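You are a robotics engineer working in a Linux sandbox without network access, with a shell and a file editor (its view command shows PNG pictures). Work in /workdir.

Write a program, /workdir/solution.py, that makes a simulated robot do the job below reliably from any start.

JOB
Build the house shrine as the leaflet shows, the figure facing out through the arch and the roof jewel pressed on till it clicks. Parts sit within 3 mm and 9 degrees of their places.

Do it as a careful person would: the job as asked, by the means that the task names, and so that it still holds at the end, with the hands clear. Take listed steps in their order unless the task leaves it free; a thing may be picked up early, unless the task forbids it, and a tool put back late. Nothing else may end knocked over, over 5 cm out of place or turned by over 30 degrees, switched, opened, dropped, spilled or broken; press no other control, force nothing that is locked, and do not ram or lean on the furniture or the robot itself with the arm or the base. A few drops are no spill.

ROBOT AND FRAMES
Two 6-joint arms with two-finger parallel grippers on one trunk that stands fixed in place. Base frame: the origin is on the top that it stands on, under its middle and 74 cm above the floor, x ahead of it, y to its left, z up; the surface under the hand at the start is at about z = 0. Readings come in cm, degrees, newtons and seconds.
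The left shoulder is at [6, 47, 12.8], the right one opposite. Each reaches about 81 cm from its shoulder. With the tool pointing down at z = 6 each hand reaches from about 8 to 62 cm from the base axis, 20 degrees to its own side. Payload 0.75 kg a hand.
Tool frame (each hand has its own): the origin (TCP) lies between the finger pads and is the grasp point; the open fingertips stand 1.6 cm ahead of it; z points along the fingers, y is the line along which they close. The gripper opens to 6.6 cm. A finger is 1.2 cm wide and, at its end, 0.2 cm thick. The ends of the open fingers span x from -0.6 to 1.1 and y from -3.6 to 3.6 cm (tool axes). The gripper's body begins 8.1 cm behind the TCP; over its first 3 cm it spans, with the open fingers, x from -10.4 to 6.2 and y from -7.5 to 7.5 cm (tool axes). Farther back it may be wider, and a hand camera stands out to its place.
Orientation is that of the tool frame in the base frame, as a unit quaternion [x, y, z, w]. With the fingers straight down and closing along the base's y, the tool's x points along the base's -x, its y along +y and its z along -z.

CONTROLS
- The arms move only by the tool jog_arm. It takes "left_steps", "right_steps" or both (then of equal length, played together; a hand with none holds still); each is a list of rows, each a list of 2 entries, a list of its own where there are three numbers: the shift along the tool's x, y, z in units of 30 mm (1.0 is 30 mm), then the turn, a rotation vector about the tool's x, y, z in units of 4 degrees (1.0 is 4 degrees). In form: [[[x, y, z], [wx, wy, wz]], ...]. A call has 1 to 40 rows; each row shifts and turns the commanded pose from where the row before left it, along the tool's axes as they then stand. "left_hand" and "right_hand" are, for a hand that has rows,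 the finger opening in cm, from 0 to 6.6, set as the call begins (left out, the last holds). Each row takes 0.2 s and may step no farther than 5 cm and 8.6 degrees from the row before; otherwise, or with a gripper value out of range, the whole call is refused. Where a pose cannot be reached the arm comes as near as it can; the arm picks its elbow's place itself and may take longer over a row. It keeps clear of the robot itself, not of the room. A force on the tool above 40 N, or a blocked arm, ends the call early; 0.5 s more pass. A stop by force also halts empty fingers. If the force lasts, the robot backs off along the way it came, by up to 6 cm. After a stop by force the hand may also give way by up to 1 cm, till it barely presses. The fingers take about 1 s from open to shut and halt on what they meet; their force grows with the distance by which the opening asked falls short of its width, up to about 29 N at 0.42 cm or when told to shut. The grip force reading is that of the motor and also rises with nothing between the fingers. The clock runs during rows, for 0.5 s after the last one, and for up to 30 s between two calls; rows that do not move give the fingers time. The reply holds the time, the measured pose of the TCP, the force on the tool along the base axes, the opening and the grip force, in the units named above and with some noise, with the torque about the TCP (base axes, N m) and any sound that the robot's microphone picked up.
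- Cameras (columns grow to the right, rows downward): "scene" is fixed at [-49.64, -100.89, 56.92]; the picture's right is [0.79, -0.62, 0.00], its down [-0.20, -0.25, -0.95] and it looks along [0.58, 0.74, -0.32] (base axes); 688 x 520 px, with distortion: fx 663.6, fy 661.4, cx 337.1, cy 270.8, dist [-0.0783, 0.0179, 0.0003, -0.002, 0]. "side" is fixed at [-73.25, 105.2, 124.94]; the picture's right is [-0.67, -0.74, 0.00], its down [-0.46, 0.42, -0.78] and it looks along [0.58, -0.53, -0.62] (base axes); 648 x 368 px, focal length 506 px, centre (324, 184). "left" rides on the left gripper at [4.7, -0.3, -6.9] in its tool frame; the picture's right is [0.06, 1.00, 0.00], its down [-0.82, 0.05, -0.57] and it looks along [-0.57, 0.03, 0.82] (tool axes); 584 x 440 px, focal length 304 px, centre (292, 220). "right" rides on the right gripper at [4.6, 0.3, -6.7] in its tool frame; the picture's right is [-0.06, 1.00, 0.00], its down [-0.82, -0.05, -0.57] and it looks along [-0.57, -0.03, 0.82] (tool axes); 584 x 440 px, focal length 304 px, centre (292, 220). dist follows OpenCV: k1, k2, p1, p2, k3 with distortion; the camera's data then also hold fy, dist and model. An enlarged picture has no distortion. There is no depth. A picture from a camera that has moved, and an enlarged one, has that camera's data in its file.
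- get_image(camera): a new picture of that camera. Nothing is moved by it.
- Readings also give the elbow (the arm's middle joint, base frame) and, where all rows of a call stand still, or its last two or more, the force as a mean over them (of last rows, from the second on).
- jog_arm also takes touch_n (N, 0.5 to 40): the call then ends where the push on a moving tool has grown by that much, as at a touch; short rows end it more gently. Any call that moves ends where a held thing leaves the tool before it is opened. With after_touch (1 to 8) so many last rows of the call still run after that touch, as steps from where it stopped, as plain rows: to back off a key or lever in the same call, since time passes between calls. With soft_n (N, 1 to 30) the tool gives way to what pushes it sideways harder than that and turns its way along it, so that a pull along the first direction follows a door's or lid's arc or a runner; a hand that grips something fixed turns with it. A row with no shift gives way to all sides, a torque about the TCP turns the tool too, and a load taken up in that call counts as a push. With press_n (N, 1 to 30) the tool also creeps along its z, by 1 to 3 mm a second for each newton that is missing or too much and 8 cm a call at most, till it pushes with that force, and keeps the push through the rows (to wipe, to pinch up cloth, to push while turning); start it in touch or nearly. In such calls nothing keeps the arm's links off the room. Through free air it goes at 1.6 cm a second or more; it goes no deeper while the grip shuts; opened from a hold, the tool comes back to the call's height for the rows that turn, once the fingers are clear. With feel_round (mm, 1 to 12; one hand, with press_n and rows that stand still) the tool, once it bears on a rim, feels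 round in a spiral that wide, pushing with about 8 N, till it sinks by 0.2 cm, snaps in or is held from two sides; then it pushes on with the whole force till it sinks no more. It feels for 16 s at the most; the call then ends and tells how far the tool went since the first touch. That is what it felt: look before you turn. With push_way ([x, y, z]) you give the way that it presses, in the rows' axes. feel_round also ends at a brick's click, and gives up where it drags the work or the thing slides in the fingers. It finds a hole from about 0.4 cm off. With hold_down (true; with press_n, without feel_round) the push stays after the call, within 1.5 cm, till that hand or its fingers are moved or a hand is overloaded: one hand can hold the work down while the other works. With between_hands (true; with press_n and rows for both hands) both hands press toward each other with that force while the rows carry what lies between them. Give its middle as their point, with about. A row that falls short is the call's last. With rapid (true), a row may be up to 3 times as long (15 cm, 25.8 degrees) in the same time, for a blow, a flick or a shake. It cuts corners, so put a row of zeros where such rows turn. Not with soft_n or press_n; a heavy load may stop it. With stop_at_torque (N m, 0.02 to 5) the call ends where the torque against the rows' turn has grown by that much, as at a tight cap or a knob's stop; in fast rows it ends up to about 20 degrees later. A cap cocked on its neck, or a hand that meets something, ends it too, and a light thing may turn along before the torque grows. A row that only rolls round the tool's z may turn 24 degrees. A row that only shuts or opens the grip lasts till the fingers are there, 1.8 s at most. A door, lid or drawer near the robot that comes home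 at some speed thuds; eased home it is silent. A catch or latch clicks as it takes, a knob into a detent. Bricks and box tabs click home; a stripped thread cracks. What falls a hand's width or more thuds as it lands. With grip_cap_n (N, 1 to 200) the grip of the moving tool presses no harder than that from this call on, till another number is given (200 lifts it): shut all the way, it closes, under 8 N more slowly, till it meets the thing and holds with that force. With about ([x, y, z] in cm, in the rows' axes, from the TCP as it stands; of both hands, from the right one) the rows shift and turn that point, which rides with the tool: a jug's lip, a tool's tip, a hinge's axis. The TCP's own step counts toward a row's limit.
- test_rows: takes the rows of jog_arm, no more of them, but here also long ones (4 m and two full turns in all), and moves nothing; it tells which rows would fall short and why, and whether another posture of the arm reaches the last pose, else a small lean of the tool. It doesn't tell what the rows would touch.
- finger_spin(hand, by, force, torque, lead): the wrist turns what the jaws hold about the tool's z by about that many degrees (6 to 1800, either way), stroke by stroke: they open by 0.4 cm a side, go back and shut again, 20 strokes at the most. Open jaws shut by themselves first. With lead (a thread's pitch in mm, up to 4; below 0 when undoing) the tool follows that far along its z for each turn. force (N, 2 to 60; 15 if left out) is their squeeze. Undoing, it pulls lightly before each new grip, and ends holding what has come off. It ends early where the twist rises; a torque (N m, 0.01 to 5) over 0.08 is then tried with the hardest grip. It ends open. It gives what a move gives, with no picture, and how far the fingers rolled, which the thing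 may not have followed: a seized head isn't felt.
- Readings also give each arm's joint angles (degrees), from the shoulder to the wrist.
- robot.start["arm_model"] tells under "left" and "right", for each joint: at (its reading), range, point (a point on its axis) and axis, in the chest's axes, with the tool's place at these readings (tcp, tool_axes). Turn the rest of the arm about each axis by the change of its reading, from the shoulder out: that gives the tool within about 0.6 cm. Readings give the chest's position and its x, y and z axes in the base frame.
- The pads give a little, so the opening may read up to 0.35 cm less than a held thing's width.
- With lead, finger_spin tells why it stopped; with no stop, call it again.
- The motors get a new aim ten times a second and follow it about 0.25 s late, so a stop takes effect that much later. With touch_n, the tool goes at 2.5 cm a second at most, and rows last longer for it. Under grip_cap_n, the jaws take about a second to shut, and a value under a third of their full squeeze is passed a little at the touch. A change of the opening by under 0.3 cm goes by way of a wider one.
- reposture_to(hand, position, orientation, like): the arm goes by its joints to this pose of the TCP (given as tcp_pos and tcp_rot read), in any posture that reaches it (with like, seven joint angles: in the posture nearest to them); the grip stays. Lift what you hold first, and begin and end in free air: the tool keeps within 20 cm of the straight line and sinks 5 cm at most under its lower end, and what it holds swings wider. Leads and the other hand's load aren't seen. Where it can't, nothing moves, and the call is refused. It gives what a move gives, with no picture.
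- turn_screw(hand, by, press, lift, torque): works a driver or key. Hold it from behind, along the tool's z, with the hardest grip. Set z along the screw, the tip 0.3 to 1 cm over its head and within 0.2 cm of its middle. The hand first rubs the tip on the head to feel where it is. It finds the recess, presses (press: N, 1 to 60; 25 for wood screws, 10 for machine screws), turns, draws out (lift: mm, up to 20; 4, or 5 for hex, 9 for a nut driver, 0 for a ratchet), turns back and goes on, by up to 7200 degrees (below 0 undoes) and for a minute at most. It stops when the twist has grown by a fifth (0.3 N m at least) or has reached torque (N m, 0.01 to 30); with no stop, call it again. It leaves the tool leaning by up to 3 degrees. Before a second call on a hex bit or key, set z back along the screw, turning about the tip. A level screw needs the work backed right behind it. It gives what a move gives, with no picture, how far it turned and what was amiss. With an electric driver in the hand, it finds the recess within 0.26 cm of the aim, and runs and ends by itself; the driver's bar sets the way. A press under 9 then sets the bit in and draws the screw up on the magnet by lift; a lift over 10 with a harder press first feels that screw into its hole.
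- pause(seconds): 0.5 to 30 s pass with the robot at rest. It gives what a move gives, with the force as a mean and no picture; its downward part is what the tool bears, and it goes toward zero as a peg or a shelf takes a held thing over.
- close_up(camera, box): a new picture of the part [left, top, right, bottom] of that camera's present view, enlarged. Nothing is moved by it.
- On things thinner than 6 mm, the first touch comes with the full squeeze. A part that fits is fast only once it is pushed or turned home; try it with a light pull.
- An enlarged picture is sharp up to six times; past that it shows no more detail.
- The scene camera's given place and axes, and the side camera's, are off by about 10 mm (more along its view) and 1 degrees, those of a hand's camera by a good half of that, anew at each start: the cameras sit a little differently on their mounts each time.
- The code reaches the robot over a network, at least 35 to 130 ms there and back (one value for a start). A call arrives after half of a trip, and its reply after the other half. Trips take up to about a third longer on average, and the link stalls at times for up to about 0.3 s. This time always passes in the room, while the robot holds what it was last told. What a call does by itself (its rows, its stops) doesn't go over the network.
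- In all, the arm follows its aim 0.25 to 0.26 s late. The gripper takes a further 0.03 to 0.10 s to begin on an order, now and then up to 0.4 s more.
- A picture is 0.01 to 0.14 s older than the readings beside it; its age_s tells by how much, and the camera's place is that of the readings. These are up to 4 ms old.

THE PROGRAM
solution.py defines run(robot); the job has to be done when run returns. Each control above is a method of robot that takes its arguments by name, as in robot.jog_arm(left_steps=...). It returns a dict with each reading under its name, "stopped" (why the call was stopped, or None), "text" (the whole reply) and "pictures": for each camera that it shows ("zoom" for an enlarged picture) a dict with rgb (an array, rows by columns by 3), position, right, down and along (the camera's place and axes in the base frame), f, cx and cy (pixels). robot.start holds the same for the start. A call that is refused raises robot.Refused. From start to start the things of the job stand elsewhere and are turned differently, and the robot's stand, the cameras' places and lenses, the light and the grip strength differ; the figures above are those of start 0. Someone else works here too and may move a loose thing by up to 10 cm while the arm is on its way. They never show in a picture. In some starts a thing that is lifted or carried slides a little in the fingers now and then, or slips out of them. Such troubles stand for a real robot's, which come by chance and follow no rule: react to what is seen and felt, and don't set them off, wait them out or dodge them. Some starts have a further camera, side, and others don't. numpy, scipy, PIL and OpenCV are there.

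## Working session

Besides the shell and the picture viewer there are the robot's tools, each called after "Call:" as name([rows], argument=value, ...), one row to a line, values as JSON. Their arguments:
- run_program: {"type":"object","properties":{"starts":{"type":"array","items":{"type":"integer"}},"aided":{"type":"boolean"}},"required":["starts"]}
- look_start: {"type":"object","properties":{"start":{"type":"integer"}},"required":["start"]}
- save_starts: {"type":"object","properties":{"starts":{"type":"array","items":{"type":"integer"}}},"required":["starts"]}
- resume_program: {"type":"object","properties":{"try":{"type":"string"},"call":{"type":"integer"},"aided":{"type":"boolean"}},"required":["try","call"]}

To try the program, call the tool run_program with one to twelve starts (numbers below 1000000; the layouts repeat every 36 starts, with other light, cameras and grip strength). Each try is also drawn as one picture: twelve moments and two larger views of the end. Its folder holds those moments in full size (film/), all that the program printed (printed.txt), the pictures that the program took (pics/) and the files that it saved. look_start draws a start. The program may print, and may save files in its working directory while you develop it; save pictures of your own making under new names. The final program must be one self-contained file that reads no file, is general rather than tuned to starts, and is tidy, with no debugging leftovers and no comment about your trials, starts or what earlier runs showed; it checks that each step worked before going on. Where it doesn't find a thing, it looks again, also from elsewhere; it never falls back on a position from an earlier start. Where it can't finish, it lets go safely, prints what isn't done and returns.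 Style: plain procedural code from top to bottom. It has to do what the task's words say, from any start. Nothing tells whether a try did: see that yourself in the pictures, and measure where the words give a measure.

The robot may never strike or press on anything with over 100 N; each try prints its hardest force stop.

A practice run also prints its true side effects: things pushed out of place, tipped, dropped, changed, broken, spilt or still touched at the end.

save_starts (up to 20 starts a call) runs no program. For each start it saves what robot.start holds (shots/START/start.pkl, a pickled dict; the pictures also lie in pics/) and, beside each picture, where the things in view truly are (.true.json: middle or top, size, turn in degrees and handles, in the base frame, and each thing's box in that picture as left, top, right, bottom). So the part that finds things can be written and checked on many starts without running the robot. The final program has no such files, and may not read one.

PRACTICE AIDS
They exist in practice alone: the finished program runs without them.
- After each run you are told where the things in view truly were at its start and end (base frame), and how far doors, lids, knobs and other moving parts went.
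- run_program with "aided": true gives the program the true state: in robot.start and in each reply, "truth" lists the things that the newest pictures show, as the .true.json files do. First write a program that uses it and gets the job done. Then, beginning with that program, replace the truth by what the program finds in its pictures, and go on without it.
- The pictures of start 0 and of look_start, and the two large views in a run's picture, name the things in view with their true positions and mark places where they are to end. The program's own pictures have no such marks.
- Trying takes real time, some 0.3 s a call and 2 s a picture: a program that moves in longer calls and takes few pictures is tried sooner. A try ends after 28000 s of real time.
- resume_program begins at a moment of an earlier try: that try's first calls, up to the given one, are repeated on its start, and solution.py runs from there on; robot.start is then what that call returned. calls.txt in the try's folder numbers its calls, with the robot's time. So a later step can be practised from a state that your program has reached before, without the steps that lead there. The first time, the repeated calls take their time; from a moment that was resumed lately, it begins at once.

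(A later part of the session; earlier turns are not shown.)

Call:
run_program(starts=[9047,9055,9059,9062,9063,9066,9069,9038])

```text
start 9047: the program ran to its end; ended at 1662 s after 1058 calls; force stops 0; side effects: none; picture: runs/043_start9047/film.png
truly, at the start (base frame, cm): shrine base middle [35.5, 3.0, 1.7], turned -89.0 degrees; lotus seat middle [38.0, -12.0, 1.3], turned 16.0 degrees; robed figure middle [32.1, -21.5, 3.7], turned 24.0 degrees; leaf halo middle [42.6, -41.8, 6.6], turned -27.0 degrees; lattice panel middle [50.7, -26.0, 6.5], turned -27.0 degrees; arch panel middle [48.7, -30.0, 6.5], turned -27.0 degrees; lattice panel middle [46.7, -33.9, 6.5], turned -27.0 degrees; plain panel middle [44.7, -37.8, 6.5], turned -27.0 degrees; grooved post middle [26.2, 31.4, 8.0], turned -108.0 degrees; grooved post middle [24.6, 26.6, 8.0], turned -108.0 degrees; grooved post middle [23.0, 21.9, 8.0], turned -108.0 degrees; grooved post middle [21.5, 17.1, 8.0], turned -108.0 degrees; ceiling board middle [38.1, 19.9, 1.2], turned -84.0 degrees; shrine roof middle [49.6, 40.9, 3.0], turned -137.0 degrees; candlestick middle [22.0, -3.4, 3.2], turned -44.0 degrees; candlestick middle [29.4, -34.9, 3.2], turned 166.0 degrees
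truly, at the end (base frame, cm): shrine base middle [23.0, -4.6, 1.7], turned -66.0 degrees; lotus seat middle [25.5, -3.4, 3.7], turned 115.0 degrees; robed figure middle [25.5, -3.4, 7.8], turned -65.0 degrees; leaf halo middle [28.3, -2.2, 7.0], turned 114.0 degrees; lattice panel middle [27.6, -7.4, 8.3], turned 25.0 degrees; arch panel middle [21.7, -5.1, 8.3], turned -65.0 degrees; lattice panel middle [23.8, 0.8, 8.3], turned -155.0 degrees; plain panel middle [29.8, -1.5, 8.3], turned -65.0 degrees; grooved post middle [28.0, 2.7, 8.4], turned 114.0 degrees; grooved post middle [31.8, -5.5, 8.4], turned 114.0 degrees; grooved post middle [19.8, -1.1, 8.4], turned 25.0 degrees; grooved post middle [23.5, -9.3, 8.4], turned 25.0 degrees; ceiling board middle [25.8, -3.4, 15.6], turned 114.0 degrees; shrine roof middle [25.9, -3.3, 18.4], turned 24.0 degrees; candlestick middle [14.7, -2.8, 5.0], turned -97.0 degrees; candlestick middle [18.8, -11.9, 5.0], turned 174.0 degrees
built 18 True  ha. lo. fi. po. po. po. po. pl. la. la. ar. bo. ca. ca. li. ce. ro. je~. cpu 154 MB 457

start 9055: the program ran to its end; ended at 1564 s after 1014 calls; force stops 0; side effects: none; picture: runs/043_start9055/film.png
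truly, at the start (base frame, cm): shrine base middle [34.9, 8.9, 1.7], turned -77.0 degrees; lotus seat middle [50.4, -23.6, 1.3], turned 30.0 degrees; robed figure middle [19.7, -5.4, 3.7], turned -161.0 degrees; leaf halo middle [39.7, -23.0, 6.6], turned 24.0 degrees; lattice panel middle [32.4, -6.8, 6.5], turned 24.0 degrees; arch panel middle [34.2, -10.8, 6.5], turned 24.0 degrees; lattice panel middle [36.0, -14.8, 6.5], turned 24.0 degrees; plain panel middle [37.8, -18.9, 6.5], turned 24.0 degrees; grooved post middle [26.6, 46.6, 8.0], turned -102.0 degrees; grooved post middle [25.6, 41.7, 8.0], turned -102.0 degrees; grooved post middle [24.6, 36.8, 8.0], turned -102.0 degrees; grooved post middle [23.6, 31.9, 8.0], turned -102.0 degrees; ceiling board middle [44.6, 28.5, 1.2], turned 0.0 degrees; shrine roof middle [45.6, 48.3, 3.0], turned 113.0 degrees; candlestick middle [51.9, 8.8, 3.2], turned 61.0 degrees; candlestick middle [33.4, -35.4, 3.2], turned -120.0 degrees
truly, at the end (base frame, cm): shrine base middle [21.5, 1.4, 1.7], turned -65.0 degrees; lotus seat middle [24.0, 2.6, 3.7], turned 26.0 degrees; robed figure middle [24.0, 2.6, 7.8], turned -64.0 degrees; leaf halo middle [26.7, 3.8, 7.0], turned 115.0 degrees; lattice panel middle [26.2, -1.3, 8.3], turned 25.0 degrees; arch panel middle [20.2, 0.8, 8.3], turned 115.0 degrees; lattice panel middle [22.4, 6.8, 8.3], turned 25.0 degrees; plain panel middle [28.4, 4.6, 8.3], turned 115.0 degrees; grooved post middle [22.1, -3.3, 8.4], turned -155.0 degrees; grooved post middle [18.3, 4.9, 8.4], turned 115.0 degrees; grooved post middle [30.2, 0.5, 8.4], turned 115.0 degrees; grooved post middle [26.4, 8.7, 8.4], turned 115.0 degrees; ceiling board middle [24.3, 2.7, 15.6], turned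 25.0 degrees; shrine roof middle [24.3, 2.8, 18.4], turned 25.0 degrees; candlestick middle [13.2, 3.0, 5.0], turned 132.0 degrees; candlestick middle [17.4, -6.0, 5.0], turned -109.0 degrees
built 18 True  ha. lo. fi. po. po. po. po. pl. la. la. ar. bo. ca. ca. li. ce. ro. je~. cpu 151 MB 446

start 9059: the program ran to its end; ended at 1596 s after 1015 calls; force stops 0; side effects: none; picture: runs/043_start9059/film.png
truly, at the start (base frame, cm): shrine base middle [28.1, -0.3, 1.7], turned 99.0 degrees; lotus seat middle [27.8, -34.0, 1.3], turned -149.0 degrees; robed figure middle [49.0, 1.3, 3.7], turned 106.0 degrees; leaf halo middle [38.6, -30.9, 6.6], turned 4.0 degrees; lattice panel middle [37.3, -13.2, 6.5], turned 4.0 degrees; arch panel middle [37.6, -17.5, 6.5], turned 4.0 degrees; lattice panel middle [37.9, -21.9, 6.5], turned 4.0 degrees; plain panel middle [38.3, -26.3, 6.5], turned 4.0 degrees; grooved post middle [24.0, 41.2, 8.0], turned -67.0 degrees; grooved post middle [26.0, 36.6, 8.0], turned -67.0 degrees; grooved post middle [28.0, 32.0, 8.0], turned -67.0 degrees; grooved post middle [29.9, 27.4, 8.0], turned -67.0 degrees; ceiling board middle [44.2, 18.8, 1.2], turned 26.0 degrees; shrine roof middle [55.7, 44.2, 3.0], turned 45.0 degrees; candlestick middle [33.5, -40.7, 3.2], turned -132.0 degrees; candlestick middle [15.4, -21.7, 3.2], turned 102.0 degrees
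truly, at the end (base frame, cm): shrine base middle [22.4, -4.9, 1.7], turned 111.0 degrees; lotus seat middle [19.9, -5.8, 3.7], turned 21.0 degrees; robed figure middle [19.9, -5.8, 7.8], turned 112.0 degrees; leaf halo middle [17.0, -6.9, 7.0], turned 111.0 degrees; lattice panel middle [18.0, -1.7, 8.3], turned -159.0 degrees; arch panel middle [23.8, -4.4, 8.3], turned -70.0 degrees; lattice panel middle [21.1, -10.2, 8.3], turned -159.0 degrees; plain panel middle [15.4, -7.6, 8.3], turned -69.0 degrees; grooved post middle [22.2, -0.2, 8.4], turned 21.0 degrees; grooved post middle [25.4, -8.6, 8.4], turned 111.0 degrees; grooved post middle [13.8, -3.3, 8.4], turned -69.0 degrees; grooved post middle [17.0, -11.8, 8.4], turned -69.0 degrees; ceiling board middle [19.6, -6.0, 15.6], turned 111.0 degrees; shrine roof middle [19.7, -6.0, 18.4], turned 21.0 degrees; candlestick middle [27.1, 2.3, 5.0], turned 97.0 degrees; censer middle [28.8, -2.4, 3.2], turned 113.0 degrees
built 18 True  ha. lo. fi. pox. po. po. po. pl. la. la. ar. bo. ca. ca. li. ce. ro. je~. cpu 156 MB 451

start 9062: the program ran to its end; ended at 1712 s after 1040 calls; force stops 0; side effects: none; picture: runs/043_start9062/film.png
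truly, at the start (base frame, cm): shrine base middle [40.6, 4.7, 1.7], turned 96.0 degrees; lotus seat middle [23.6, -5.4, 1.3], turned 125.0 degrees; robed figure middle [38.4, -46.5, 3.7], turned 168.0 degrees; leaf halo middle [36.8, -36.4, 6.6], turned 15.0 degrees; lattice panel middle [32.3, -19.2, 6.5], turned 15.0 degrees; arch panel middle [33.4, -23.5, 6.5], turned 15.0 degrees; lattice panel middle [34.5, -27.7, 6.5], turned 15.0 degrees; plain panel middle [35.6, -32.0, 6.5], turned 15.0 degrees; grooved post middle [30.2, 34.9, 8.0], turned -110.0 degrees; grooved post middle [28.4, 30.2, 8.0], turned -110.0 degrees; grooved post middle [26.7, 25.5, 8.0], turned -110.0 degrees; grooved post middle [24.9, 20.8, 8.0], turned -110.0 degrees; ceiling board middle [43.0, 23.7, 1.2], turned 91.0 degrees; shrine roof middle [46.2, 42.2, 3.0], turned -98.0 degrees; candlestick middle [44.0, -11.1, 3.2], turned -130.0 degrees; candlestick middle [23.0, -34.6, 3.2], turned 100.0 degrees
truly, at the end (base frame, cm): shrine base middle [27.4, -5.1, 1.7], turned 108.0 degrees; lotus seat middle [24.8, -6.0, 3.7], turned -161.0 degrees; robed figure middle [24.8, -6.0, 7.8], turned 109.0 degrees; leaf halo middle [22.0, -6.9, 7.0], turned 108.0 degrees; lattice panel middle [23.1, -1.8, 8.3], turned -162.0 degrees; arch panel middle [28.8, -4.6, 8.3], turned -72.0 degrees; lattice panel middle [26.0, -10.3, 8.3], turned 18.0 degrees; plain panel middle [20.3, -7.5, 8.3], turned -72.0 degrees; grooved post middle [27.5, -0.4, 8.4], turned -162.0 degrees; grooved post middle [30.3, -9.0, 8.4], turned 108.0 degrees; grooved post middle [18.9, -3.2, 8.4], turned 108.0 degrees; grooved post middle [21.7, -11.8, 8.4], turned 108.0 degrees; ceiling board middle [24.6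, -6.1, 15.6], turned -72.0 degrees; shrine roof middle [24.6, -6.1, 18.4], turned 108.0 degrees; candlestick middle [35.5, -7.7, 5.0], turned 17.0 degrees; candlestick middle [32.4, 1.7, 5.0], turned -78.0 degrees
built 18 True  ha. lo. fi. po. po. po. po. pl. la. la. ar. bo. ca. ca. li. ce. ro. je~. cpu 158 MB 456

start 9063: the program ran to its end; ended at 1743 s after 1060 calls; force stops 0; side effects: none; picture: runs/043_start9063/film.png
truly, at the start (base frame, cm): shrine base middle [38.4, -1.0, 1.7], turned -86.0 degrees; lotus seat middle [58.5, -34.1, 1.3], turned 166.0 degrees; robed figure middle [15.5, -1.5, 3.7], turned -67.0 degrees; leaf halo middle [39.8, -39.8, 6.6], turned 0.0 degrees; lattice panel middle [39.8, -22.0, 6.5], turned 0.0 degrees; arch panel middle [39.8, -26.4, 6.5], turned 0.0 degrees; lattice panel middle [39.8, -30.8, 6.5], turned 0.0 degrees; plain panel middle [39.8, -35.2, 6.5], turned 0.0 degrees; grooved post middle [25.5, 28.8, 8.0], turned -67.0 degrees; grooved post middle [27.5, 24.3, 8.0], turned -67.0 degrees; grooved post middle [29.5, 19.7, 8.0], turned -67.0 degrees; grooved post middle [31.5, 15.1, 8.0], turned -67.0 degrees; ceiling board middle [43.9, 18.3, 1.2], turned 91.0 degrees; shrine roof middle [52.7, 38.7, 3.0], turned 109.0 degrees; candlestick middle [23.5, -12.1, 3.2], turned -21.0 degrees; candlestick middle [38.9, -13.5, 3.2], turned 10.0 degrees
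truly, at the end (base frame, cm): shrine base middle [22.2, -0.8, 1.7], turned -87.0 degrees; lotus seat middle [24.9, -0.6, 3.7], turned -177.0 degrees; robed figure middle [25.0, -0.6, 7.8], turned -88.0 degrees; leaf halo middle [27.9, -0.4, 7.0], turned -87.0 degrees; lattice panel middle [25.5, -5.0, 8.3], turned -176.0 degrees; arch panel middle [20.7, -0.8, 8.3], turned -87.0 degrees; lattice panel middle [25.0, 4.0, 8.3], turned 4.0 degrees; plain panel middle [29.7, -0.3, 8.3], turned 94.0 degrees; grooved post middle [29.4, 4.2, 8.4], turned -89.0 degrees; grooved post middle [30.0, -4.8, 8.4], turned 93.0 degrees; grooved post middle [20.5, 3.7, 8.4], turned -86.0 degrees; grooved post middle [21.0, -5.4, 8.4], turned -86.0 degrees; ceiling board middle [25.2, -0.6, 15.6], turned -176.0 degrees; shrine roof middle [25.2, -0.5, 18.4], turned -86.0 degrees; candlestick middle [15.0, 3.9, 5.0], turned -94.0 degrees; candlestick middle [15.7, -6.1, 5.0], turned -15.0 degrees
built 18 True  ha. lo. fi. po. po. po. po. pl. la. la. ar. bo. ca. ca. li. ce. ro. je~. cpu 162 MB 454

start 9066: the program ran to its end; ended at 1762 s after 1062 calls; force stops 0; side effects: none; picture: runs/043_start9066/film.png
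truly, at the start (base frame, cm): shrine base middle [32.7, 1.8, 1.7], turned -91.0 degrees; lotus seat middle [44.1, -12.9, 1.3], turned -56.0 degrees; robed figure middle [31.4, -13.1, 3.7], turned 82.0 degrees; leaf halo middle [41.8, -37.3, 6.6], turned 1.0 degrees; lattice panel middle [41.5, -19.5, 6.5], turned 1.0 degrees; arch panel middle [41.6, -23.9, 6.5], turned 1.0 degrees; lattice panel middle [41.7, -28.3, 6.5], turned 1.0 degrees; plain panel middle [41.7, -32.7, 6.5], turned 1.0 degrees; grooved post middle [28.0, 37.2, 8.0], turned -112.0 degrees; grooved post middle [26.2, 32.5, 8.0], turned -112.0 degrees; grooved post middle [24.3, 27.9, 8.0], turned -112.0 degrees; grooved post middle [22.4, 23.2, 8.0], turned -112.0 degrees; ceiling board middle [42.0, 20.7, 1.2], turned -90.0 degrees; shrine roof middle [53.2, 38.0, 3.0], turned 79.0 degrees; candlestick middle [16.2, -5.6, 3.2], turned 63.0 degrees; candlestick middle [50.8, -22.2, 3.2], turned 52.0 degrees
truly, at the end (base frame, cm): shrine base middle [23.4, -2.6, 1.7], turned -80.0 degrees; lotus seat middle [26.1, -2.1, 3.7], turned 10.0 degrees; robed figure middle [26.2, -2.1, 7.8], turned -79.0 degrees; leaf halo middle [29.0, -1.6, 7.0], turned -79.0 degrees; lattice panel middle [27.2, -6.5, 8.3], turned -170.0 degrees; arch panel middle [22.0, -2.9, 8.3], turned -80.0 degrees; lattice panel middle [25.5, 2.4, 8.3], turned 10.0 degrees; plain panel middle [30.8, -1.3, 8.3], turned 100.0 degrees; grooved post middle [30.0, 3.1, 8.4], turned -80.0 degrees; grooved post middle [31.6, -5.7, 8.4], turned 100.0 degrees; grooved post middle [21.1, 1.5, 8.4], turned 12.0 degrees; grooved post middle [22.8, -7.4, 8.4], turned 100.0 degrees; ceiling board middle [26.4, -2.1, 15.6], turned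 10.0 degrees; shrine roof middle [26.4, -2.2, 18.4], turned 10.0 degrees; candlestick middle [15.8, 1.1, 5.0], turned -1.0 degrees; candlestick middle [17.6, -8.7, 5.0], turned 47.0 degrees
built 18 True  ha. lo. fi. po. po. po. po. pl. la. la. ar. bo. ca. ca. li. ce. ro. je~. cpu 163 MB 475

start 9069: the program ran to its end; ended at 1578 s after 989 calls; force stops 0; side effects: none; picture: runs/043_start9069/film.png
truly, at the start (base frame, cm): shrine base middle [30.5, 1.1, 1.7], turned -78.0 degrees; lotus seat middle [17.3, -15.6, 1.3], turned -177.0 degrees; robed figure middle [27.7, -13.9, 3.7], turned 22.0 degrees; leaf halo middle [40.1, -37.1, 6.6], turned -4.0 degrees; lattice panel middle [41.2, -19.4, 6.5], turned -4.0 degrees; arch panel middle [40.9, -23.8, 6.5], turned -4.0 degrees; lattice panel middle [40.6, -28.2, 6.5], turned -4.0 degrees; plain panel middle [40.3, -32.6, 6.5], turned -4.0 degrees; grooved post middle [23.5, 34.5, 8.0], turned -91.0 degrees; grooved post middle [23.5, 29.5, 8.0], turned -91.0 degrees; grooved post middle [23.4, 24.5, 8.0], turned -91.0 degrees; grooved post middle [23.3, 19.5, 8.0], turned -91.0 degrees; ceiling board middle [43.9, 19.6, 1.2], turned -98.0 degrees; shrine roof middle [53.0, 40.3, 3.0], turned 123.0 degrees; candlestick middle [10.7, -25.9, 3.2], turned 143.0 degrees; candlestick middle [35.0, -13.9, 3.2], turned 160.0 degrees
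truly, at the end (base frame, cm): shrine base middle [22.8, -2.3, 1.7], turned -78.0 degrees; lotus seat middle [25.5, -1.8, 3.7], turned 102.0 degrees; robed figure middle [25.5, -1.7, 7.8], turned -79.0 degrees; leaf halo middle [28.4, -1.2, 7.0], turned -78.0 degrees; lattice panel middle [26.7, -6.1, 8.3], turned -168.0 degrees; arch panel middle [21.3, -2.6, 8.3], turned -78.0 degrees; lattice panel middle [24.9, 2.7, 8.3], turned -168.0 degrees; plain panel middle [30.1, -0.8, 8.3], turned 102.0 degrees; grooved post middle [22.3, -7.1, 8.4], turned 102.0 degrees; grooved post middle [20.4, 1.8, 8.4], turned -168.0 degrees; grooved post middle [31.1, -5.2, 8.4], turned 102.0 degrees; grooved post middle [29.3, 3.6, 8.4], turned -78.0 degrees; ceiling board middle [25.8, -1.8, 15.6], turned -168.0 degrees; shrine roof middle [25.8, -1.7, 18.4], turned 12.0 degrees; candlestick middle [17.1, -8.6, 5.0], turned 80.0 degrees; candlestick middle [15.1, 1.2, 5.0], turned 144.0 degrees
built 18 True  ha. lo. fi. po. po. po. po. pl. la. la. ar. bo. ca. ca. li. ce. ro. je~. cpu 152 MB 444

start 9038: the program ran to its end; ended at 1740 s after 1054 calls; force stops 0; side effects: none; picture: runs/043_start9038/film.png
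truly, at the start (base frame, cm): shrine base middle [36.1, 2.6, 1.7], turned -85.0 degrees; lotus seat middle [20.5, -34.9, 1.3], turned 40.0 degrees; robed figure middle [15.1, -2.4, 3.7], turned -69.0 degrees; leaf halo middle [30.5, -38.0, 6.6], turned -1.0 degrees; lattice panel middle [30.9, -20.2, 6.5], turned -1.0 degrees; arch panel middle [30.8, -24.6, 6.5], turned -1.0 degrees; lattice panel middle [30.7, -29.0, 6.5], turned -1.0 degrees; plain panel middle [30.6, -33.4, 6.5], turned -1.0 degrees; grooved post middle [26.6, 32.5, 8.0], turned -79.0 degrees; grooved post middle [27.6, 27.6, 8.0], turned -79.0 degrees; grooved post middle [28.5, 22.7, 8.0], turned -79.0 degrees; grooved post middle [29.5, 17.8, 8.0], turned -79.0 degrees; ceiling board middle [43.9, 22.2, 1.2], turned -81.0 degrees; shrine roof middle [49.1, 41.4, 3.0], turned -165.0 degrees; candlestick middle [31.8, -48.9, 3.2], turned -7.0 degrees; candlestick middle [50.6, -6.8, 3.2], turned 44.0 degrees
truly, at the end (base frame, cm): shrine base middle [23.0, 1.1, 1.7], turned -74.0 degrees; lotus seat middle [25.6, 1.8, 3.7], turned 107.0 degrees; robed figure middle [25.6, 1.9, 7.8], turned -73.0 degrees; leaf halo middle [28.4, 2.7, 7.0], turned 106.0 degrees; lattice panel middle [27.0, -2.4, 8.3], turned -164.0 degrees; arch panel middle [21.6, 0.6, 8.3], turned -74.0 degrees; lattice panel middle [24.5, 6.2, 8.3], turned -164.0 degrees; plain panel middle [30.2, 3.1, 8.3], turned 106.0 degrees; grooved post middle [22.8, -3.7, 8.4], turned 16.0 degrees; grooved post middle [20.3, 5.0, 8.4], turned 107.0 degrees; grooved post middle [31.4, -1.2, 8.4], turned -74.0 degrees; grooved post middle [28.9, 7.5, 8.4], turned -74.0 degrees; ceiling board middle [25.8, 1.9, 15.6], turned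 16.0 degrees; shrine roof middle [25.8, 1.8, 18.4], turned 107.0 degrees; candlestick middle [17.8, -5.6, 5.0], turned 24.0 degrees; candlestick middle [15.0, 4.0, 5.0], turned 44.0 degrees
built 18 True  ha. lo. fi. po. po. po. pox. pl. la. la. ar. bo. ca. ca. li. ce. ro. je~. cpu 157 MB 446
```

```bash
cd /workdir && cat verify.py && python verify.py 043
```

```text
"""python verify.py RUN: last ceiling and jewel gauges of each start"""
from dev import *
import sys
ims=[]
for d in sorted(glob.glob('runs/%s_start*'%sys.argv[1])):
    run=os.path.basename(d)
    for kind in ('ceiling','lid','jewel'):
        f=sorted(glob.glob(d+'/rec/*_gauge_%s.pkl'%kind))
        if not f: continue
        R=rec(run,int(os.path.basename(f[-1])[:3]))
        v=R['views'][-1 if kind!='jewel' else 0]
        im=cv2.resize(v['img'][...,::-1],None,fx=.53,fy=.53,interpolation=cv2.INTER_AREA);cv2.putText(im,run[9:],(3,16),0,.6,(0,255,0),2);ims.append(im)
row(ims)
```

View /tmp/a.png

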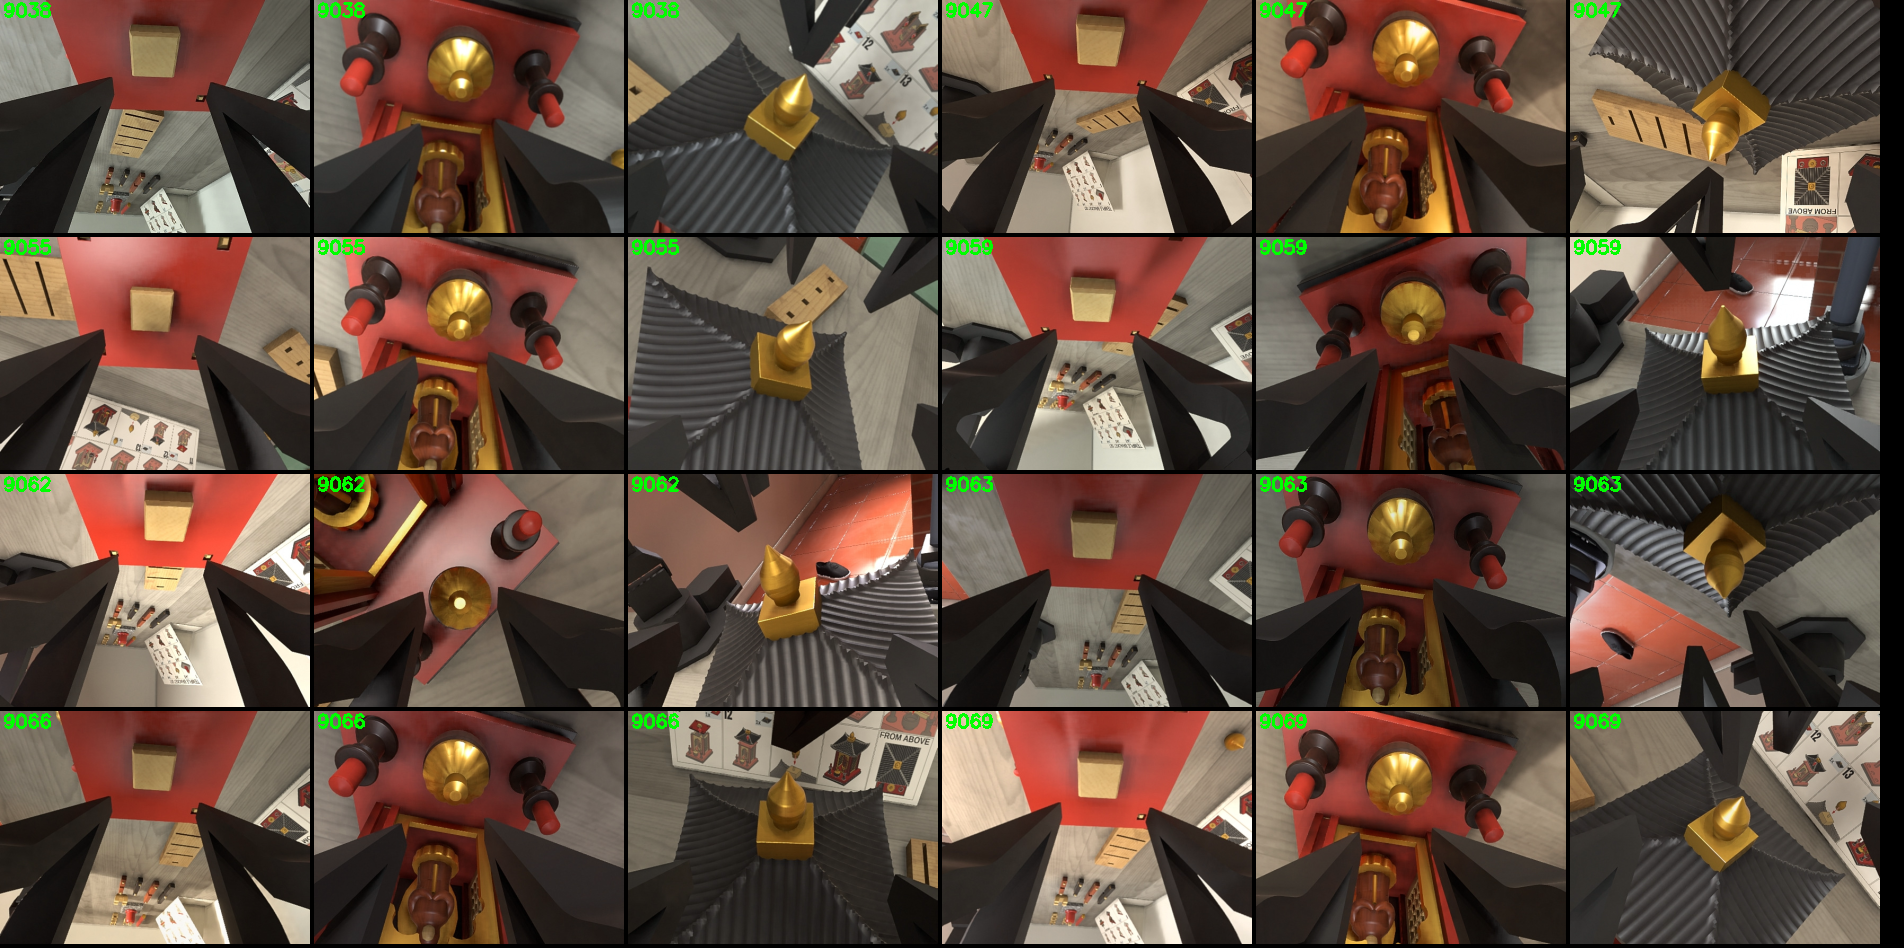

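View /workdir/runs/043_start9047/film.png

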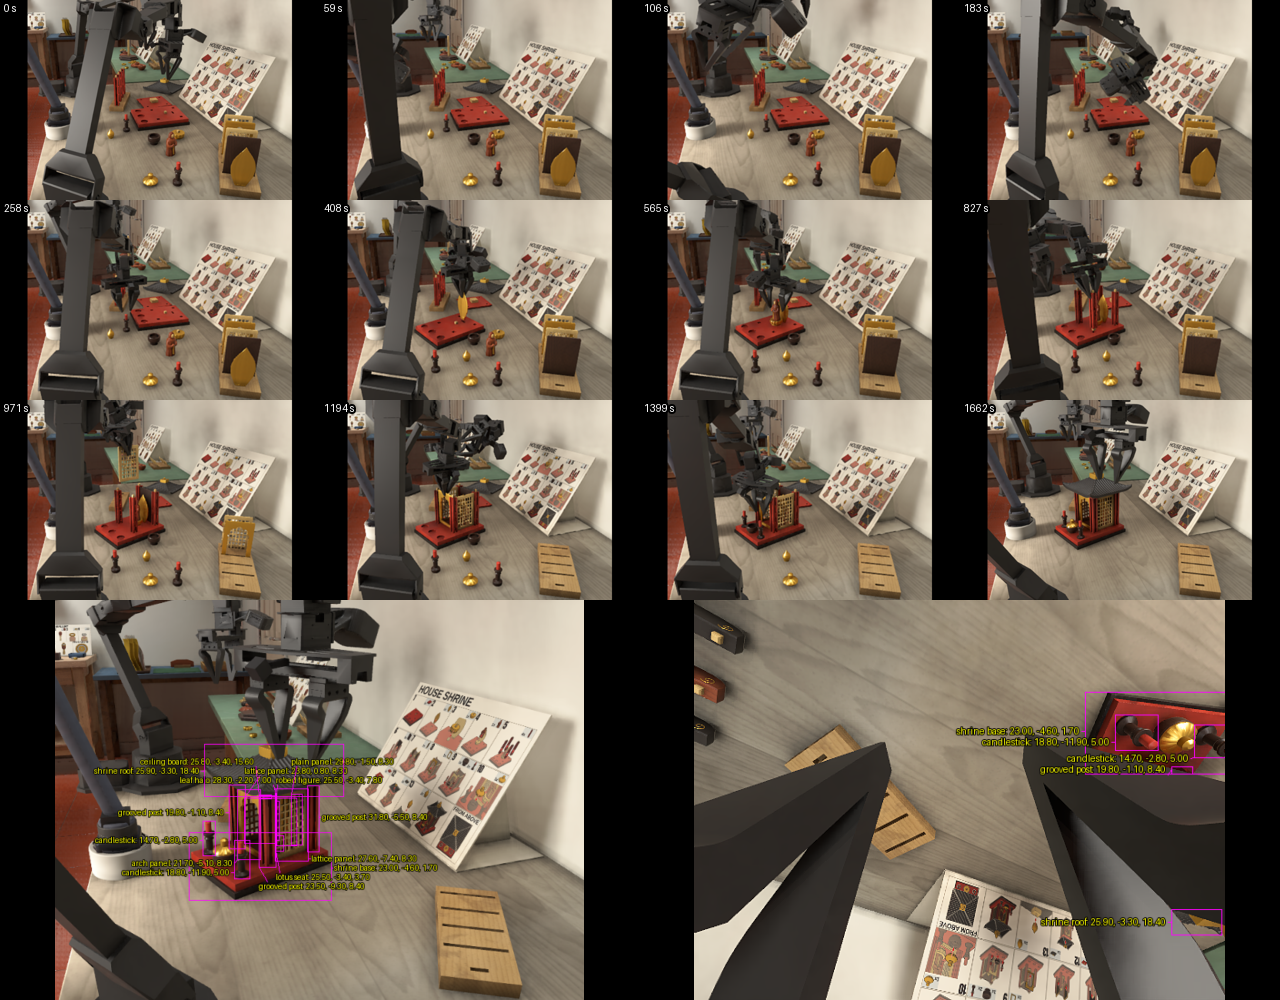

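```bash
cd /workdir && sed -n 1,150p src/c_vision.py; cat src/d_models.py; grep -n "print(" src/*.py
```

```text
# ---------------------------------------------------------------- fitting models to pictures

COLOURS = dict(table=(125, 122, 116), red=(175, 55, 45), pit=(95, 25, 22), gold=(200, 150, 45), tan=(175, 145, 95),
               brown=(52, 40, 38), robe=(120, 52, 32), slate=(58, 58, 62), black=(32, 30, 30), paper=(200, 196, 190))
STUFFS = list(COLOURS)
KINDS = np.array([3, 0, 0, 1, 1, 2, 0, 2, 2, 3])
OPPONENT = np.array([[0.25, 0.25, 0.25], [1.0, -1.0, 0.0], [0.4, 0.4, -0.8]], np.float32)
SHADES = np.array([COLOURS[s] for s in STUFFS]) @ OPPONENT.T
RECENT = []


def project(view, points):
    c = (np.asarray(points, float) - view['T'][:3, 3]) @ view['T'][:3, :3]
    return c[..., :2] / np.maximum(c[..., 2:], 0.3) * view['f'] + view['c']


def rays(view, pixels):
    d = (np.asarray(pixels, float) - view['c']) / view['f']
    return np.concatenate([d, np.ones(d.shape[:-1] + (1,))], -1) @ view['T'][:3, :3].T


def cast(view, pixels, scene):
    """What each pixel shows of the scene, a list of (model, pose): depth, entry, material, normal."""
    (u, v), count = np.float32(pixels).T.copy(), len(pixels)
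    depth, owner, stuff, normal = np.full(count, 1e3), np.full(count, -1), np.zeros(count, int), np.zeros((count, 3))
    for n, (model, T) in enumerate(scene):
        local = dict(view, T=inv(T) @ view['T'])
        d, uv = rays(local, pixels).T.copy(), project(local, np.concatenate([piece['points'] for piece in model]))
        starts = np.cumsum([0] + [len(piece['points']) for piece in model[:-1]])
        for piece, (u0, v0), (u1, v1) in zip(model, np.minimum.reduceat(uv, starts).tolist(), np.maximum.reduceat(uv, starts).tolist()):
            near = np.flatnonzero((u >= u0) & (u <= u1) & (v >= v0) & (v <= v1))
            if not len(near):
                continue
            N = piece['planes'][:, :3]
            outside = N @ local['T'][:3, 3] + piece['planes'][:, 3]
            front, closing = outside > 0, (N / -(outside[:, None] + 1e-12)) @ d[:, near]
            if front.any():
                entry = closing[front].min(0)
                hit = (entry > closing[~front].max(0)) & (entry * depth[near] > 1)
                i = near[hit]
                depth[i], owner[i], stuff[i] = 1 / entry[hit], n, STUFFS.index(piece['stuff'])
                normal[i] = (N[front] @ T[:3, :3].T)[closing[front][:, hit].argmin(0)]
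    return depth, owner, stuff, normal


def outline(view, model, T, others=(), spacing=5.0):
    """Points along the model's visible edges, with their picture normals and the colour step expected there."""
    eye = apply(inv(T), view['T'][:3, 3])
    ends, source = [], []
    for n, piece in enumerate(model):
        front = piece['planes'][:, :3] @ eye + piece['planes'][:, 3] > 0
        e = piece['edges']
        e = e[(front[e[:, 2]] != front[e[:, 3]]) | (front[e[:, 2]] & piece['sharp'])]
        ends.append(piece['points'][e[:, :2]])
        source.append(np.c_[np.full(len(e), n), e[:, :2]])
    ends, source = np.concatenate(ends), np.concatenate(source)
    uv = project(view, apply(T, ends))
    length = np.linalg.norm(uv[:, 1] - uv[:, 0], axis=1)
    count = np.diff(np.r_[0, np.round(np.cumsum(np.minimum(length, 1500) / spacing))]).astype(int)
    edge = np.repeat(np.arange(len(ends)), count)
    t = (np.arange(len(edge)) - np.repeat(np.cumsum(count) - count, count) + 0.5) / count[edge]
    points = ends[edge, 0] + t[:, None] * (ends[edge, 1] - ends[edge, 0])
    across = unit(uv[edge, 1] - uv[edge, 0])[:, ::-1] * (1, -1)
    world = apply(T, points)
    at = project(view, world)
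    far = (world - view['T'][:3, 3]) @ view['T'][:3, 2]
    keep = np.flatnonzero(np.all((at > 4) & (at < np.array(view['img'].shape[1::-1]) - 5), axis=1) & (far > 1))
    points, across, at, far, edge, t = (a[keep] for a in (points, across, at, far, edge, t))
    scene = [(model, T)] + list(others)
    depth, owner, stuff, normal = (a.reshape((4, len(at)) + a.shape[1:]) for a in cast(
        view, np.concatenate([at + k * across for k in (-0.4, 0.4, -3, 3)]), scene))
    hidden = (depth[:2] < far - 0.25).any(0) | ((owner > 0) & (depth < far - 0.25)).any(0)
    own = ((owner[:2] == 0) & (np.abs(depth[:2] - far) < 0.6)).any(0)
    differs = (stuff[0] != stuff[1]) | (np.sum(normal[0] * normal[1], axis=1) < 0.7)
    keep = ~hidden & own & differs
    step, kinds = SHADES[stuff[1]] - SHADES[stuff[0]], KINDS[stuff[:2].T]
    round_ = np.array([piece['round'] for piece in model])[source[edge, 0]]
    return dict(points=points[keep], across=across[keep], step=step[keep], kinds=kinds[keep], round=round_[keep], source=source[edge][keep], t=t[keep])


def cached(view, key, make):
    """A picture derived from the view; the latest few are kept."""
    if key not in view['layers']:
        view['layers'][key] = make()
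        RECENT.append((view['layers'], key))
        if len(RECENT) > 20:
            layers, old = RECENT.pop(0)
            layers.pop(old, None)
    return view['layers'][key]


def layer(view, blur):
    """The picture in opponent colours, smoothed."""
    return cached(view, blur, lambda: cv2.GaussianBlur(view['img'].astype(np.float32) @ OPPONENT.T, (0, 0), blur))


def sample(image, pixels):
    pixels = (pixels - 0.5).astype(np.float32)
    return cv2.remap(image, pixels[..., 0], pixels[..., 1], cv2.INTER_LINEAR, borderMode=cv2.BORDER_REPLICATE)


def edge_likeness(change, step):
    """The size of changes of colour, counted less where they go against each mark's expected step."""
    size = np.sqrt(np.einsum('...k,...k', change, change))
    agree = np.einsum('...k,...k', change, np.float32(unit(step))) / (size + 1e-6)
    return size * np.where(np.any(step, axis=-1), np.clip(0.25 + 1.25 * agree, 0.1, 1), np.float32(0.7))


def edge_strength(view, marks, at, reach):
    """How much each place along each normal looks like the expected edge."""
    stride = max(0.5, reach / 16)
    offsets = np.arange(-reach - stride, reach + 1.5 * stride, stride)
    line = at[:, None] + offsets[None, :, None] * marks['across'][:, None]
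    image = layer(view, 0.8 if stride < 1 else 1.5)
    side = marks['across'][:, None, ::-1] * (1.5, -1.5)
    profile = (sample(image, line) + sample(image, line + side) + sample(image, line - side)) / 3
    slope = (profile[:, 2:] - profile[:, :-2]) / np.float32(2 * stride) / (profile[:, :, 0].mean(1) + 25)[:, None, None]
    return offsets[1:-1], edge_likeness(slope, marks['step'][:, None])


def match(view, marks, T, reach):
    """For each mark, the offset of the likeliest edge within reach, and a weight."""
    at = project(view, apply(T, marks['points']))
    offsets, raw = edge_strength(view, marks, at, reach)
    peak = np.zeros(raw.shape, bool)
    peak[:, 1:-1] = (raw[:, 1:-1] >= raw[:, :-2]) & (raw[:, 1:-1] > raw[:, 2:])
    score = peak * raw / (raw + 0.05) * np.exp(-0.5 * (offsets / (0.8 * reach)) ** 2)
    i, k = np.arange(len(at)), np.clip(score.argmax(1), 1, len(offsets) - 2)
    a, b, c = raw[i, k - 1], raw[i, k], raw[i, k + 1]
    offset = offsets[k] + np.clip(0.5 * (a - c) / np.minimum(a - 2 * b + c, -1e-9), -1, 1) * (offsets[1] - offsets[0])
    weight = peak[i, k] * np.clip((b - 0.008) / 0.03, 0, 1)
    return at + offset[:, None] * marks['across'], weight


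def pixel_rates(view, points, across, centre):
    """How far points move along their picture normals for a shift of their body and a turn about centre."""
    R = view['T'][:3, :3]
    c = (points - view['T'][:3, 3]) @ R
    g = np.c_[across, -np.sum(across * c[:, :2], axis=1) / c[:, 2]] * (view['f'] / c[:, 2:]) @ R.T
    return np.c_[g, np.cross(points - centre, g)]


def levered(lever, axes=np.eye(3)):
    """The step of a pose for a shift along and a turn about axes that lie at lever from its origin."""
    A = np.kron(np.eye(2), axes)
    A[:3, 3:] = np.cross(lever, axes.T).T
    return A



# ---------------------------------------------------------------- shapes of the gripper and of the kit

def fingers(gap, whole=True):
    """The fingers in the tool frame; their tapered ends alone, or with the part next to the camera."""
    pieces = []
    for s in (-1, 1):
        ends = [(x, s * (gap / 2 + y), 1.6) for x in (-0.223, 0.77) for y in (0.0, 0.165)]
        ends += [(x, s * (gap / 2 + y), -3.0) for x in (-1.787, 1.721) for y in (0.412, 2.075)]
        pieces.append(solid(ends, 'black', False))
        if whole:
            roots = [(x, s * (gap / 2 + y), z) for x0, x1, y0, y1, z in
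                     ((-1.8, 1.7, 0.4, 2.1, -2.9), (-2.6, 2.45, 0.45, 2.5, -4.2), (-2.6, 2.45, 0.5, 2.9, -5.6))
                     for x in (x0, x1) for y in (y0, y1)]
            pieces.append(solid(roots, 'black', False))
    return pieces


def pit(a, b, z, x=0.0, y=0.0):
    return box(a, b, z - 0.004, z + 0.004, 'pit', x, y)


def peg(a, top, z0, z1, z2, x=0.0, y=0.0):
    return stack([(a, a, z0), (a, a, z1), (top, top, z2)], 'tan', x, y)


def limb(a, b, radius, stuff):
    """A rod with round ends."""
    ball = unit([(i, j, k) for i in (-1, 0, 1) for j in (-1, 0, 1) for k in (-1, 0, 1) if i or j or k]) * radius
    return solid(np.r_[ball + a, ball + b], stuff, False)


def eave(i, j):
    """An upturned corner of the roof."""
    points = [(8.2, 8.2, 0.6), (8.2, 8.2, 1.45), (5, 5, 0), (5, 5, 1.65), (8.13, 5, 0), (5, 8.13, 0), (8.13, 5, 0.75), (5, 8.13, 0.75)]
    return solid(np.array(points) * (i, j, 1), 'slate', False)


DECK, PEG = 2.4, 2.7
CORNERS = [(-1, 1), (1, 1), (-1, -1), (1, -1)]
LEAF = [(1.35, 1.27), (2.54, 3.9), (2.78, 6.1), (2.36, 7.9), (1.5, 9.3), (0.07, 11.2)]
PANEL = [(3.85, 0.15, 0), (3.95, 0.25, 0.13), (3.95, 0.25, 11.5), (3.74, 0.13, 11.8)]
SHAPES = dict(
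    base=[box(7.5, 9.8, 0, 1.15, 'black'), box(7.1, 9.4, 1.15, DECK, 'red'), pit(1.03, 0.28, DECK, 0, 5.7), peg(0.47, 0.33, DECK, 3.1, 3.3, 0, PEG)]
    + [pit(0.53, 0.53, DECK, 4.5 * i, 3 + 4.5 * j) for i, j in CORNERS]
    + [turned([(r, DECK - 0.004), (r, DECK + 0.004)], 'pit', x, -6.9) for r, x in ((1.25, -5), (1.35, 0), (1.25, 5))],
    halo=[solid([(i * a * share, j * b, z) for a, z in LEAF for share, b in ((1, 0.15), (0.55, 0.21)) for i, j in CORNERS], 'gold', False),
          box(1.28, 0.32, 1, 1.27, 'gold'), stack([(0.88, 0.13, 0), (0.98, 0.23, 0.1), (0.98, 0.23, 1)], 'gold')],
    lotus=[turned([(1.8, 0), (1.8, 0.3)], 'gold'), turned([(1.8, 0.3), (2.2, 0.84), (2.11, 1.7)], 'gold', creases=True), peg(0.39, 0.27, 1.7, 2.38, 2.6)],
    figure=[turned(profile, 'robe', squash=0.8) for profile in (
        [(1.6, 0), (1.4, 2)], [(1.4, 2), (1.55, 3.9), (1.43, 5.03), (0.82, 5.66)], [(0.85, 5.6), (0.89, 6.37), (0.68, 7.02), (0.2, 7.43)])]
    + [box(0.14, 0.1, 0.55, 3.3, 'gold', 0, -1.25, False), turned([(0.15, 5.7), (0.44, 6.0), (0.44, 6.57), (0.15, 6.92)], 'tan', 0, -0.53, 0.75)]
    + [limb(a, (1.35 * s, -0.82, 3.36), 0.37, 'robe') for s in (-1, 1) for a in ((1.2 * s, -0.32, 4.7), (0, -1.46, 3.88))],
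    post=[box(0.2875, 0.2875, 1, 13, 'red', 0.6125 * i, 0.6125 * j) for i, j in CORNERS]
    + [box(0.5, 0.5, 1, 13, 'red'), peg(0.35, 0.15, 13, 13.55, 14), peg(0.48, 0.36, 1, 0.25, 0)],
    plain=[stack(PANEL, 'brown')], lattice=[stack(PANEL, 'tan')],
    arch=[solid([(s * x, y, z) for a, b, z in PANEL for x in (a, 2.75) for y in (-b, b)], 'gold') for s in (-1, 1)]
    + [stack([(2.75, b, z) for _, b, z in levels], 'gold') for levels in (PANEL[:2] + [(0, 0.25, 0.85)], [(0, 0.25, 10.3)] + PANEL[2:])],
    bowl=[turned([(1.19, 0), (1.29, 0.1), (1.29, 0.8)], 'brown'), turned([(1.46, 2.796), (1.46, 2.804)], 'black'),
          turned([(1.29, 0.8), (1.9, 1.3), (2.0, 1.7), (2.0, 2.6), (1.91, 2.8)], 'brown')],
    candlestick=[turned([(1.11, 0), (1.19, 0.08), (1.19, 0.87), (0.59, 1.28)], 'brown'), turned([(0.59, 1.28), (0.59, 3.55)], 'brown'),
                 turned([(0.59, 2.97), (0.78, 3.29), (0.59, 3.55)], 'brown'), turned([(0.59, 3.55), (0.99, 4.09), (0.99, 4.34)], 'brown'),
                 turned([(0.49, 4.34), (0.49, 6.19), (0.1, 6.4)], 'red')],
    lid=[turned([(1.3, 0), (1.4, 0.1), (1.4, 0.62)], 'gold'), turned([(1.9, 0.62), (1.9, 0.89), (1.34, 1.38), (0.62, 1.7)], 'gold'),
         turned([(0.62, 1.7), (0.62, 2.63), (0.29, 2.91)], 'gold')],
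    ceiling=[stack([(5.6, 5.6, 0), (6.2, 6.2, 0.6), (6.2, 6.2, 1)], 'red'), peg(1.5, 1.3, 1, 2.15, 2.4)]
    + [pit(0.4, 0.4, z, 4.5 * i, 4.5 * j) for i, j in CORNERS for z in (0, 1)],
    roof=[stack([(a, b, 0), (a, b, 0.72), (min(a, 4.7), min(b, 4.7), 1.8)], 'slate', creases=False) for a, b in ((8.13, 5), (5, 8.13))]
    + [stack([(4.7, 4.7, 1.8), (1.68, 1.68, 3.8)], 'slate', creases=False), box(1.68, 1.68, 3.8, 5.12, 'gold'),
       turned([(0.26, 5.12), (0.26, 5.85), (0.16, 6.0)], 'gold')] + [eave(i, j) for i, j in CORNERS],
    jewel=[turned([(0.8, 0), (0.8, 0.3)], 'gold'), turned([(0.8, 0.3), (1.05, 0.8), (1.14, 1.4), (1.0, 2.0), (0.5, 2.6), (0.07, 3.3)], 'gold')],
    rack=[box(4.63, 10.76, 0, 1.8, 'tan')], holder=[box(9.85, 2.9, 0, 2, 'tan')], leaflet=[box(0.05, 21.07, 0, 30.1, 'paper')])

# Rough solids for keeping clear: half width, half depth, bottom, top, corner radius.
BLOCKS = dict(
    base=[(7.5, 9.8, 0, DECK, 0)], halo=[(2.75, 0.25, 1, 8.5, 0), (1.4, 0.2, 0, 11.2, 0)], lotus=[(2.2, 2.2, 0, 1.7, 2.2), (0.4, 0.4, 0, 2.6, 0)],
    figure=[(1.7, 1.5, 0, 5.6, 1.2), (0.9, 0.9, 0, 7.4, 0.9)], post=[(0.9, 0.9, 1, 13, 0), (0.4, 0.4, 0, 14, 0)],
    plain=[(3.95, 0.25, 0, 11.8, 0)], lattice=[(3.95, 0.25, 0, 11.8, 0)], arch=[(3.95, 0.25, 0, 11.8, 0)],
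    bowl=[(2, 2, 0, 2.8, 2)], candlestick=[(1.2, 1.2, 0, 1.2, 1.2), (1, 1, 0, 4.4, 1), (0.5, 0.5, 0, 6.4, 0.5)],
    lid=[(1.9, 1.9, 0, 1.4, 1.9), (0.65, 0.65, 0, 3, 0.65)], ceiling=[(6.2, 6.2, 0, 1, 0), (1.5, 1.5, 0, 2.4, 0)],
    roof=[(8.2, 8.2, 0, 1.5, 0), (4, 4, 0, 3, 0), (1.7, 1.7, 0, 5.1, 0), (0.3, 0.3, 0, 6, 0.3)], jewel=[(1.15, 1.15, 0, 3.3, 1.15)],
    rack=[(4.7, 10.8, 0, 1.8, 0)], holder=[(9.9, 2.9, 0, 2, 0)], leaflet=[(0.3, 21.2, 0, 30.2, 0)])

# How the parts come in the rack and in the holder, and which stand there and on the base at present.
SLOTS = dict(
    rack={'halo': flat(0, -8.92, 1), 'plain': flat(0, -4.38, 0.6), 'lattice 1': flat(0, 0.03, 0.6), 'arch': flat(0, 4.43, 0.6),
          'lattice 2': flat(0, 8.84, 0.6)},
    holder={'post %d' % (n + 1): flat(5 * n - 7.5, 0, 1) for n in range(4)})
STORED = dict(rack=dict(SLOTS['rack']), holder=dict(SLOTS['holder']), base={})
src/j_handle.py:357:            print(trouble)
src/k_build.py:314:            print(trouble)
src/l_main.py:31:        print('Stopped:', failure)
src/l_main.py:36:            print('While clearing the hands:', failure)
src/l_main.py:38:    print('Not done: ' + ', '.join(left) if left else 'The shrine is built, and the jewel has clicked.')
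```

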